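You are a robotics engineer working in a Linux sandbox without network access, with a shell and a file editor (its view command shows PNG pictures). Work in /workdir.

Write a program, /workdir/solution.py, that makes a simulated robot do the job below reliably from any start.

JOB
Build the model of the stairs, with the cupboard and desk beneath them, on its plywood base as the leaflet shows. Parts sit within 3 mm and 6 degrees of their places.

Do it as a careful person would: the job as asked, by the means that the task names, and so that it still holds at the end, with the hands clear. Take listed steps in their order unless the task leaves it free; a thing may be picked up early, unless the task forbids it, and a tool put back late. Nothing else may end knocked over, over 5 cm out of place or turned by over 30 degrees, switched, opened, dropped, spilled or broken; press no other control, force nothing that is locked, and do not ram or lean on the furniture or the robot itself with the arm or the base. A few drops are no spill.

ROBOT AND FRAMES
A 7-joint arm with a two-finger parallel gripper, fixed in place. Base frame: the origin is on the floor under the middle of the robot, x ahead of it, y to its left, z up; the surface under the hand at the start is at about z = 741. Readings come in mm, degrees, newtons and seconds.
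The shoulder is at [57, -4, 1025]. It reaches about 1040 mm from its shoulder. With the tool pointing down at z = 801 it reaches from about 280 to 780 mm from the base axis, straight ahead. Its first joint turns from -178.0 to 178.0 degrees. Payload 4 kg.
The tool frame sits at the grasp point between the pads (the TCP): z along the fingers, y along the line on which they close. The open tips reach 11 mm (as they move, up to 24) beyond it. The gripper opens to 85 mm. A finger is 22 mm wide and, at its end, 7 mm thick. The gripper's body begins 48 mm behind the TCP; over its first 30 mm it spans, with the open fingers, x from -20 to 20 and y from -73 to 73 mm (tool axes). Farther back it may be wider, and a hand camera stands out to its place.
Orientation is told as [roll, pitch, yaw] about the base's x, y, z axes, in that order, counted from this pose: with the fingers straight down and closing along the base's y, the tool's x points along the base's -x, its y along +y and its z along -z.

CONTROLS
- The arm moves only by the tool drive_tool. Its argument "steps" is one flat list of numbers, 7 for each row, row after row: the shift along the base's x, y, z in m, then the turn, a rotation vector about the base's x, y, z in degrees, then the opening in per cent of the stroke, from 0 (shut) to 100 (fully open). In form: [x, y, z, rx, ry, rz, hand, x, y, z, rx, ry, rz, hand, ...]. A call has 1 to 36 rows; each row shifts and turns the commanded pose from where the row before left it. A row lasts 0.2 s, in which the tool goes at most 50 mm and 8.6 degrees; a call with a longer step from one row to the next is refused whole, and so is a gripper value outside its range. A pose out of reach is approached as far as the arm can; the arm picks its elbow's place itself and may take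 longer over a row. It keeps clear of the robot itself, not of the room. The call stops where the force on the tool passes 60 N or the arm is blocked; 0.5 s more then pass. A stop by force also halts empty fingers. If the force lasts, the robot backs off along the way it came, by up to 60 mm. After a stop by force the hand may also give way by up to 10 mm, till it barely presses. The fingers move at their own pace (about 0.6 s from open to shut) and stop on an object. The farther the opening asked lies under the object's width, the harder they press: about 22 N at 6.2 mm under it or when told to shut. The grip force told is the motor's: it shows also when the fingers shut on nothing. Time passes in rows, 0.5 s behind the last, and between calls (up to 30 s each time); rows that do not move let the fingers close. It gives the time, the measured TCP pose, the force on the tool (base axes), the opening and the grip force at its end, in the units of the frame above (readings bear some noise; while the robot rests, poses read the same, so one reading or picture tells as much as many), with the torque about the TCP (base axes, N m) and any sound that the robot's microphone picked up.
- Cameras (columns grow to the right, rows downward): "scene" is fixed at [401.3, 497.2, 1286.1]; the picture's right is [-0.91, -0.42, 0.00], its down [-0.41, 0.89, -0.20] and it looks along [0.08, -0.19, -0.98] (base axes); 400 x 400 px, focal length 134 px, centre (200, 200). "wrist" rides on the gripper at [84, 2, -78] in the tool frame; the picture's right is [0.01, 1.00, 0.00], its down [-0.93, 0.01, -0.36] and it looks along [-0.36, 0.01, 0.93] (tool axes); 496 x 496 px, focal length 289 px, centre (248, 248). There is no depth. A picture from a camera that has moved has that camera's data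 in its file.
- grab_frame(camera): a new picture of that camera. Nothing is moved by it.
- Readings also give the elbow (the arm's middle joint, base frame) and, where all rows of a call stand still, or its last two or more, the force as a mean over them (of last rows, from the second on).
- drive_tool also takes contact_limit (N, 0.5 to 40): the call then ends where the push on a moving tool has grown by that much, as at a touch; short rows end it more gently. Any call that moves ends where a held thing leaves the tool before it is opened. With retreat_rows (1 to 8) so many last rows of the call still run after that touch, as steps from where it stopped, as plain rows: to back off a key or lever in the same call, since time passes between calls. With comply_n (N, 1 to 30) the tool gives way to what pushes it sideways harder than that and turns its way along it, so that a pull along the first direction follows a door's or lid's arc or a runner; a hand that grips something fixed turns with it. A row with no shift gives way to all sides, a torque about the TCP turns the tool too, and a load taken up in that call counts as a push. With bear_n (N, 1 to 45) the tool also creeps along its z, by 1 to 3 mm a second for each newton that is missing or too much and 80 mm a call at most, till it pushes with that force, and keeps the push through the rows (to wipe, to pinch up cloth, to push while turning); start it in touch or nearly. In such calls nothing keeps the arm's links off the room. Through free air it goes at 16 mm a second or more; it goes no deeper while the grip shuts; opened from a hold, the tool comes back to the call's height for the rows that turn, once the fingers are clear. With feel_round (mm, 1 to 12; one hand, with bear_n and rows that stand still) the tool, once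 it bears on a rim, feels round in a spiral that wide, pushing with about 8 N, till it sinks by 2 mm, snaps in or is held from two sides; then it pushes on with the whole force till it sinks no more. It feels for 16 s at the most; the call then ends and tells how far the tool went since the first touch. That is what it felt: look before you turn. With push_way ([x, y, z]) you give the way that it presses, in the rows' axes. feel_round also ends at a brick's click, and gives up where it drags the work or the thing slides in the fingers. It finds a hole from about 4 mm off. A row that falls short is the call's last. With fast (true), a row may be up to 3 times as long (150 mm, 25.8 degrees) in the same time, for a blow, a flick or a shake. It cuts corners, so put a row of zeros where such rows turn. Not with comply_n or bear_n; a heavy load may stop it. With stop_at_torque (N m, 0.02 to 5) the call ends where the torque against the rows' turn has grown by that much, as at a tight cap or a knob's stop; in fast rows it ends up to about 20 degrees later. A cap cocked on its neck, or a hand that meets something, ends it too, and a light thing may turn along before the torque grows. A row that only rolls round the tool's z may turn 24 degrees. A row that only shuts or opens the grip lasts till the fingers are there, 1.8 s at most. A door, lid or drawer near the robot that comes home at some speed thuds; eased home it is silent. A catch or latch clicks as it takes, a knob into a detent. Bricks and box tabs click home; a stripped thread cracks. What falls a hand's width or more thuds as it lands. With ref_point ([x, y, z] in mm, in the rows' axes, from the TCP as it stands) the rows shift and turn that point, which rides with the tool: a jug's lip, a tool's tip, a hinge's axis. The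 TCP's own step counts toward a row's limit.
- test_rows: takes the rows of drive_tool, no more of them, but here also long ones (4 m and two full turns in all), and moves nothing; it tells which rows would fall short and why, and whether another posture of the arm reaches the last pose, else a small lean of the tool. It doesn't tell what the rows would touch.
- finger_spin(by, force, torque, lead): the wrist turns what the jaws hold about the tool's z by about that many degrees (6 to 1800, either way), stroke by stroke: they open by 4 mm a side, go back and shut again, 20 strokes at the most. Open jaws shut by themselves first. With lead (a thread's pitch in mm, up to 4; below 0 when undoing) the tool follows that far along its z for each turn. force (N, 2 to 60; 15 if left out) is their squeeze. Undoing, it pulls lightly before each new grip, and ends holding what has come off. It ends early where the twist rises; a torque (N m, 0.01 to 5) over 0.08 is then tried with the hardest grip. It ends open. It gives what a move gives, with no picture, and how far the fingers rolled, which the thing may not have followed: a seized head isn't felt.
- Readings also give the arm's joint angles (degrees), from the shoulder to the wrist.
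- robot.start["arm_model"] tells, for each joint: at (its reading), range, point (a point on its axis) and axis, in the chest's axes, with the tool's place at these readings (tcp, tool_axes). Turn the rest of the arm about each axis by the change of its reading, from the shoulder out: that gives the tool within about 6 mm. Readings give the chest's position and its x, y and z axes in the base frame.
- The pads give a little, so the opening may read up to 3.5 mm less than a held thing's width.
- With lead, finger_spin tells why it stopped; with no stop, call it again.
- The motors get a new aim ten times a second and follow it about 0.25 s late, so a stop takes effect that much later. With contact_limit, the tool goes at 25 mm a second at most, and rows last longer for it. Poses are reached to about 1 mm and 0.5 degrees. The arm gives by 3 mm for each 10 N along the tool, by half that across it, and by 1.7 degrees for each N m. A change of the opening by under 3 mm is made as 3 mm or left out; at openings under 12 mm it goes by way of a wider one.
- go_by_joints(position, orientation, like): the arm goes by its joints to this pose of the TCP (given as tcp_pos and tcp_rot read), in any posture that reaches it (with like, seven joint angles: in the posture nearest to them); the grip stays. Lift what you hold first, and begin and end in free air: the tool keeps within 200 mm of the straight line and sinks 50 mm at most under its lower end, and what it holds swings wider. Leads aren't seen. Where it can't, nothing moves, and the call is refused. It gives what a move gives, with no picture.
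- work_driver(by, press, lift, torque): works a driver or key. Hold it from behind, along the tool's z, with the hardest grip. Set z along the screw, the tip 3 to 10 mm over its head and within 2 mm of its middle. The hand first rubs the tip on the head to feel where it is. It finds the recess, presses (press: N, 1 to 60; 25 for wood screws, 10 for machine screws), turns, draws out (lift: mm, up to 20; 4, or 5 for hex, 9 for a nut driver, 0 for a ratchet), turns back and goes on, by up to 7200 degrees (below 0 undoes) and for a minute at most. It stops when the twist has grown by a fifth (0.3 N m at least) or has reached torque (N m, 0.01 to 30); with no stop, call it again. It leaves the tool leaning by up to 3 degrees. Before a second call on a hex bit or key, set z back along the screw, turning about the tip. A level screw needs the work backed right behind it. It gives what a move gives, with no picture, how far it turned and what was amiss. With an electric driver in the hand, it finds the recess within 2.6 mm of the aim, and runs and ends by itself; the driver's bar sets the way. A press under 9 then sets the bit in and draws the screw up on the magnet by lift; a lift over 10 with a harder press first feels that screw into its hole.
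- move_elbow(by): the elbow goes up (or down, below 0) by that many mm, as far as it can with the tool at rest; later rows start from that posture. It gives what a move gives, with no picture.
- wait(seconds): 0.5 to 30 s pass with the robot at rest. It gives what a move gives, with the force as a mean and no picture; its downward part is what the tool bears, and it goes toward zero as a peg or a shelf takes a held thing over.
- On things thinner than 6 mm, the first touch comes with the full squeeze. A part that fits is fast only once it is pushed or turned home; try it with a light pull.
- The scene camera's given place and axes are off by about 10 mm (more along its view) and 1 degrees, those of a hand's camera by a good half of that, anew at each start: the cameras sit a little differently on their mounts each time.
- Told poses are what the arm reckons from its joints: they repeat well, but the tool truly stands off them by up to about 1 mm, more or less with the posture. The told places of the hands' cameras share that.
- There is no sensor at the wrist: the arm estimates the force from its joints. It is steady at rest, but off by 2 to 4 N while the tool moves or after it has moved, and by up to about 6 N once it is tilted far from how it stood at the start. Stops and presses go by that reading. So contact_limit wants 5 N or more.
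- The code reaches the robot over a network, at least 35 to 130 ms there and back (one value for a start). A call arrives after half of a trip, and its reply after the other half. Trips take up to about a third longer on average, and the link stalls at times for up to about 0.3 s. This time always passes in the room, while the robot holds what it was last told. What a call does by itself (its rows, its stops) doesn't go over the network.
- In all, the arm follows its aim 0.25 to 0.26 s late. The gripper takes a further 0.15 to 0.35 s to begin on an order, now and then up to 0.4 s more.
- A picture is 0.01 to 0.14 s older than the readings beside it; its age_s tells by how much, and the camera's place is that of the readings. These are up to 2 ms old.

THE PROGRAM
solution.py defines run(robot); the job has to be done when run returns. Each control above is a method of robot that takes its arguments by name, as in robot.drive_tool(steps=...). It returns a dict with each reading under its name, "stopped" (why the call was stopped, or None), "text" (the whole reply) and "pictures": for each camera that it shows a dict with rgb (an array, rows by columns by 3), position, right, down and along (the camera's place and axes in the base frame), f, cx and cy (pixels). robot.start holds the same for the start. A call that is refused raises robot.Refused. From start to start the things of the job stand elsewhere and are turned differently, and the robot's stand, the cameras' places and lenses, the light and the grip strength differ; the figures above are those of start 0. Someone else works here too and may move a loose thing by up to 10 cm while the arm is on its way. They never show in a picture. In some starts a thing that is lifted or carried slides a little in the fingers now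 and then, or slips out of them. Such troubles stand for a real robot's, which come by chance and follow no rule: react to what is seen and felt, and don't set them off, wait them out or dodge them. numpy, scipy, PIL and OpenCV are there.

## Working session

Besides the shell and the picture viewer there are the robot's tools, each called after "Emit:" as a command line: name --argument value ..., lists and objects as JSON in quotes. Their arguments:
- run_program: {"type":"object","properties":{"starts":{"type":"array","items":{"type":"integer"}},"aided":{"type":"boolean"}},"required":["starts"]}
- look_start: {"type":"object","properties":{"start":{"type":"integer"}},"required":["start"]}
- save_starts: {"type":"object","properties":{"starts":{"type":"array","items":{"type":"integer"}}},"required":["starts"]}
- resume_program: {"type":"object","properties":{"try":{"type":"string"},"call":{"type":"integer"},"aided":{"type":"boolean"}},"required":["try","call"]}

Start 0 reads:
t: 0.0
tcp_pos: [454.8, 64.6, 1024.8]
tcp_rot: [-0.1, 0.0, 0.0]
force: [0.0, 0.0, 0.0]
torque: [0.0, 0.0, 0.0]
opening: 85.2
finger_force: 0.1
joint angles: [-34.2, 25.9, -64.1, 92.8, 23.9, 76.5, 146.7]
elbow: [203.0, -107.9, 1406.1]
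chest position: [0.1, -0.0, 1024.7]
chest axes: [[1.0, -0.0004, 0.0], [0.0004, 1.0, 0.0], [0.0, 0.0, 1.0]]
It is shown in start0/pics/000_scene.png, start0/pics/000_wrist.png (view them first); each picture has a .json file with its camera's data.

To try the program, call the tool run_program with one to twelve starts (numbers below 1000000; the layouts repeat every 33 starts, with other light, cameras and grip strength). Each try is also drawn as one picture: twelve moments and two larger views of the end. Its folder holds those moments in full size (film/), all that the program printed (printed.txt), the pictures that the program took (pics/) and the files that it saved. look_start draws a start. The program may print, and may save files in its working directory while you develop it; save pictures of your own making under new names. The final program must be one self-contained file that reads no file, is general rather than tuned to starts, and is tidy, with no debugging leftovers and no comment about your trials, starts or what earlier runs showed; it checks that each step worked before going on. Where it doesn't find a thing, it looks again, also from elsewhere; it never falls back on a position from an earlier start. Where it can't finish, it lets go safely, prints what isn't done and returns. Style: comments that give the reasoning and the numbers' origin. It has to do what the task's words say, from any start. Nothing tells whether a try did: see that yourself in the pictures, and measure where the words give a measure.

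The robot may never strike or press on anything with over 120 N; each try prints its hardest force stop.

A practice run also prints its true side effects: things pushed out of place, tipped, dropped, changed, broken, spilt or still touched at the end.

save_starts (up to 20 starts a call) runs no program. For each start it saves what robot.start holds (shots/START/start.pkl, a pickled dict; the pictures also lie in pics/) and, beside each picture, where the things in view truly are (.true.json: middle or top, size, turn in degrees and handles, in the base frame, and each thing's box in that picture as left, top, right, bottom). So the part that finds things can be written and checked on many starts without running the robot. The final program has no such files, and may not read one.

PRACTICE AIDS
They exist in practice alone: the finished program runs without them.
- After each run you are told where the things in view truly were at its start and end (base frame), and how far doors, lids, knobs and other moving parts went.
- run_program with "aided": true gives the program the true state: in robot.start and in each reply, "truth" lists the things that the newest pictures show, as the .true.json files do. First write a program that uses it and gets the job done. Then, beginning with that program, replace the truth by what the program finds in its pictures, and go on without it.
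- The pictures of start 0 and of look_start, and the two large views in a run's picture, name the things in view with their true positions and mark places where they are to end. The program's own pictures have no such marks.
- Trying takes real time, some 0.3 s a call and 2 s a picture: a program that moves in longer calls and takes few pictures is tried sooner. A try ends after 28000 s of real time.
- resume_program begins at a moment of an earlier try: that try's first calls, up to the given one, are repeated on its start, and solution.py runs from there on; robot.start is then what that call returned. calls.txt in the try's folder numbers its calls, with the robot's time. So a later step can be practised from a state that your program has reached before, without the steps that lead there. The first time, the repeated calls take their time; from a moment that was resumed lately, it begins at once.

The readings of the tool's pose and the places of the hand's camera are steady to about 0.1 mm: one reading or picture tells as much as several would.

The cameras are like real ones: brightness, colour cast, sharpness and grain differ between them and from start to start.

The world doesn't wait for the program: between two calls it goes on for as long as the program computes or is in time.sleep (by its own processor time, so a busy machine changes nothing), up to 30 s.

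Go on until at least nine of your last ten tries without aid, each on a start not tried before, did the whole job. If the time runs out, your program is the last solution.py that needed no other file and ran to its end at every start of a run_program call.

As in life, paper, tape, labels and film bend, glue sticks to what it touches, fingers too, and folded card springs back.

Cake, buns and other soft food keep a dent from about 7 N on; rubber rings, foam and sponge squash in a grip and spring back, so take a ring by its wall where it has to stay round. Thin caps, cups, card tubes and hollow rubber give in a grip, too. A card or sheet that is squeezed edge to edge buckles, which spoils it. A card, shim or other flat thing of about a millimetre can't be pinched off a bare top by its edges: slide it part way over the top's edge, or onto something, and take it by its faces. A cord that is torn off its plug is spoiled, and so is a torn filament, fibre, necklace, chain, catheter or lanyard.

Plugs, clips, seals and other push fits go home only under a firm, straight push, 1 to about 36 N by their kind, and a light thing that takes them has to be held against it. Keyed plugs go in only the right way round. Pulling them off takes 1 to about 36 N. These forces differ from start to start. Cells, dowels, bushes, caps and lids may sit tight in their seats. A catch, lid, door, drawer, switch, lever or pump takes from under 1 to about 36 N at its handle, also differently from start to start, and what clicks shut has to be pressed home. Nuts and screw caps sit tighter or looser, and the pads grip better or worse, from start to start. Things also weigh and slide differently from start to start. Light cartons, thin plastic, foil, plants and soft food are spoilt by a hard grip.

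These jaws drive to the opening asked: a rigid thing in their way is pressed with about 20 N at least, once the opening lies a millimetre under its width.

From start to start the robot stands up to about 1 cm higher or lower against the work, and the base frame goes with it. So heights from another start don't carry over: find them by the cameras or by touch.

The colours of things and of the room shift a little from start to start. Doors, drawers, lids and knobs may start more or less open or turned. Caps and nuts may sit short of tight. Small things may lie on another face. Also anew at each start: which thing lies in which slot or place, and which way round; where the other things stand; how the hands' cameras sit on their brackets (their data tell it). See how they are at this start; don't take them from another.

```bash
cd /workdir; ls -laR . | head -50; cat start0/pics/*.json; nproc; free -g; python3 -c "import cv2, scipy, numpy; print(cv2.__version__, scipy.__version__, numpy.__version__)"
```

```text
.:
total 16
drwxr-xr-x  4 agent agent 4096 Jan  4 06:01 .
drwxr-xr-x 22 root  root  4096 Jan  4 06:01 ..
drwxr-xr-x  2 agent agent 4096 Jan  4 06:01 pics
drwxr-xr-x  3 agent agent 4096 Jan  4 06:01 start0

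./pics:
total 8
drwxr-xr-x 2 agent agent 4096 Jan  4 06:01 .
drwxr-xr-x 4 agent agent 4096 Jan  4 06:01 ..

./start0:
total 12
drwxr-xr-x 3 agent agent 4096 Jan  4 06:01 .
drwxr-xr-x 4 agent agent 4096 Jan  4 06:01 ..
drwxr-xr-x 2 agent agent 4096 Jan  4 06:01 pics

./start0/pics:
total 636
drwxr-xr-x 2 agent agent   4096 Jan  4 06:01 .
drwxr-xr-x 3 agent agent   4096 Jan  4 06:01 ..
-rw-r--r-- 1 agent agent    192 Jan  1  1970 000_scene.json
-rw-r--r-- 1 agent agent 282982 Jan  1  1970 000_scene.png
-rw-r--r-- 1 agent agent    194 Jan  1  1970 000_wrist.json
-rw-r--r-- 1 agent agent 345324 Jan  1  1970 000_wrist.png
{"position": [401.3, 497.2, 1286.1], "right": [-0.909, -0.4167, 0.0], "down": [-0.408, 0.89, -0.2037], "along": [0.0849, -0.1852, -0.979], "f": 134.0, "cx": 200.0, "cy": 200.0, "age_s": 0.097}{"position": [370.2, 66.4, 1101.9], "right": [-0.0121, 0.9999, 0.0018], "down": [0.9352, 0.0107, 0.354], "along": [0.3539, 0.0059, -0.9353], "f": 288.7, "cx": 248.0, "cy": 248.0, "age_s": 0.081}2
               total        used        free      shared  buff/cache   available
Mem:               3           0           3           0           0           3
Swap:              0           0           0
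4.12.0 1.16.1 2.3.5
```

View /workdir/start0/pics/000_scene.png

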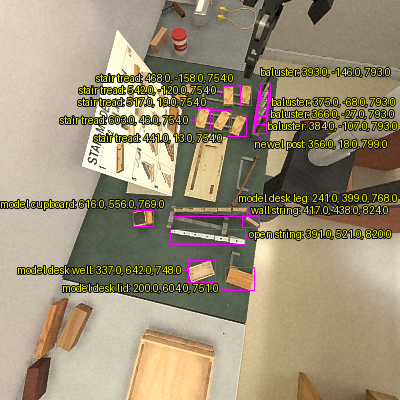

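View /workdir/start0/pics/000_wrist.png

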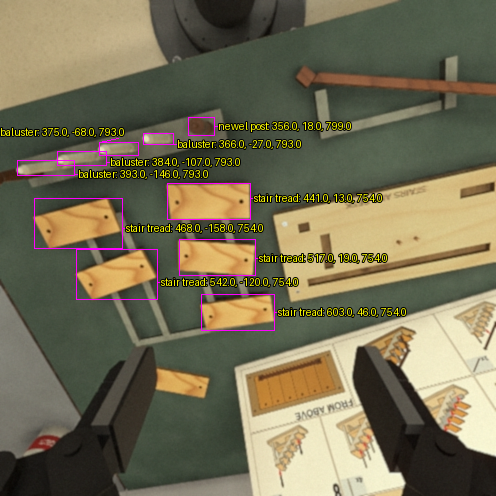

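Emit:
save_starts --starts '[0,1,2,3,4,5,6,7,8,9,10,11,12,13,14,15,16,17,18,19]'

```text
shots/0: start.pkl, pics/000_scene.true.json, pics/000_wrist.true.json
shots/1: start.pkl, pics/000_scene.true.json, pics/000_wrist.true.json
shots/2: start.pkl, pics/000_scene.true.json, pics/000_wrist.true.json
shots/3: start.pkl, pics/000_scene.true.json, pics/000_wrist.true.json
shots/4: start.pkl, pics/000_scene.true.json, pics/000_wrist.true.json
shots/5: start.pkl, pics/000_scene.true.json, pics/000_wrist.true.json
shots/6: start.pkl, pics/000_scene.true.json, pics/000_wrist.true.json
shots/7: start.pkl, pics/000_scene.true.json, pics/000_wrist.true.json
shots/8: start.pkl, pics/000_scene.true.json, pics/000_wrist.true.json
shots/9: start.pkl, pics/000_scene.true.json, pics/000_wrist.true.json
shots/10: start.pkl, pics/000_scene.true.json, pics/000_wrist.true.json
shots/11: start.pkl, pics/000_scene.true.json, pics/000_wrist.true.json
shots/12: start.pkl, pics/000_scene.true.json, pics/000_wrist.true.json
shots/13: start.pkl, pics/000_scene.true.json, pics/000_wrist.true.json
shots/14: start.pkl, pics/000_scene.true.json, pics/000_wrist.true.json
shots/15: start.pkl, pics/000_scene.true.json, pics/000_wrist.true.json
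shots/16: start.pkl, pics/000_scene.true.json, pics/000_wrist.true.json
shots/17: start.pkl, pics/000_scene.true.json, pics/000_wrist.true.json
shots/18: start.pkl, pics/000_scene.true.json, pics/000_wrist.true.json
shots/19: start.pkl, pics/000_scene.true.json, pics/000_wrist.true.json
```

Emit:
look_start --start 1

```text
t: 0.0
tcp_pos: [347.1, -397.4, 1000.3]
tcp_rot: [0.0, -0.1, 0.0]
force: [0.0, 0.0, 0.0]
torque: [0.0, 0.0, 0.0]
opening: 85.2
finger_force: 0.1
joint angles: [-53.5, 26.6, 1.3, 80.2, -0.7, 73.1, -125.1]
elbow: [168.1, -155.1, 1401.0]
chest position: [-0.2, -0.0, 1024.7]
chest axes: [[1.0, -0.0001, 0.0], [0.0001, 1.0, 0.0], [0.0, 0.0, 1.0]]
pictures: runs/002_start1/pics/000_scene.png, runs/002_start1/pics/000_wrist.png
```

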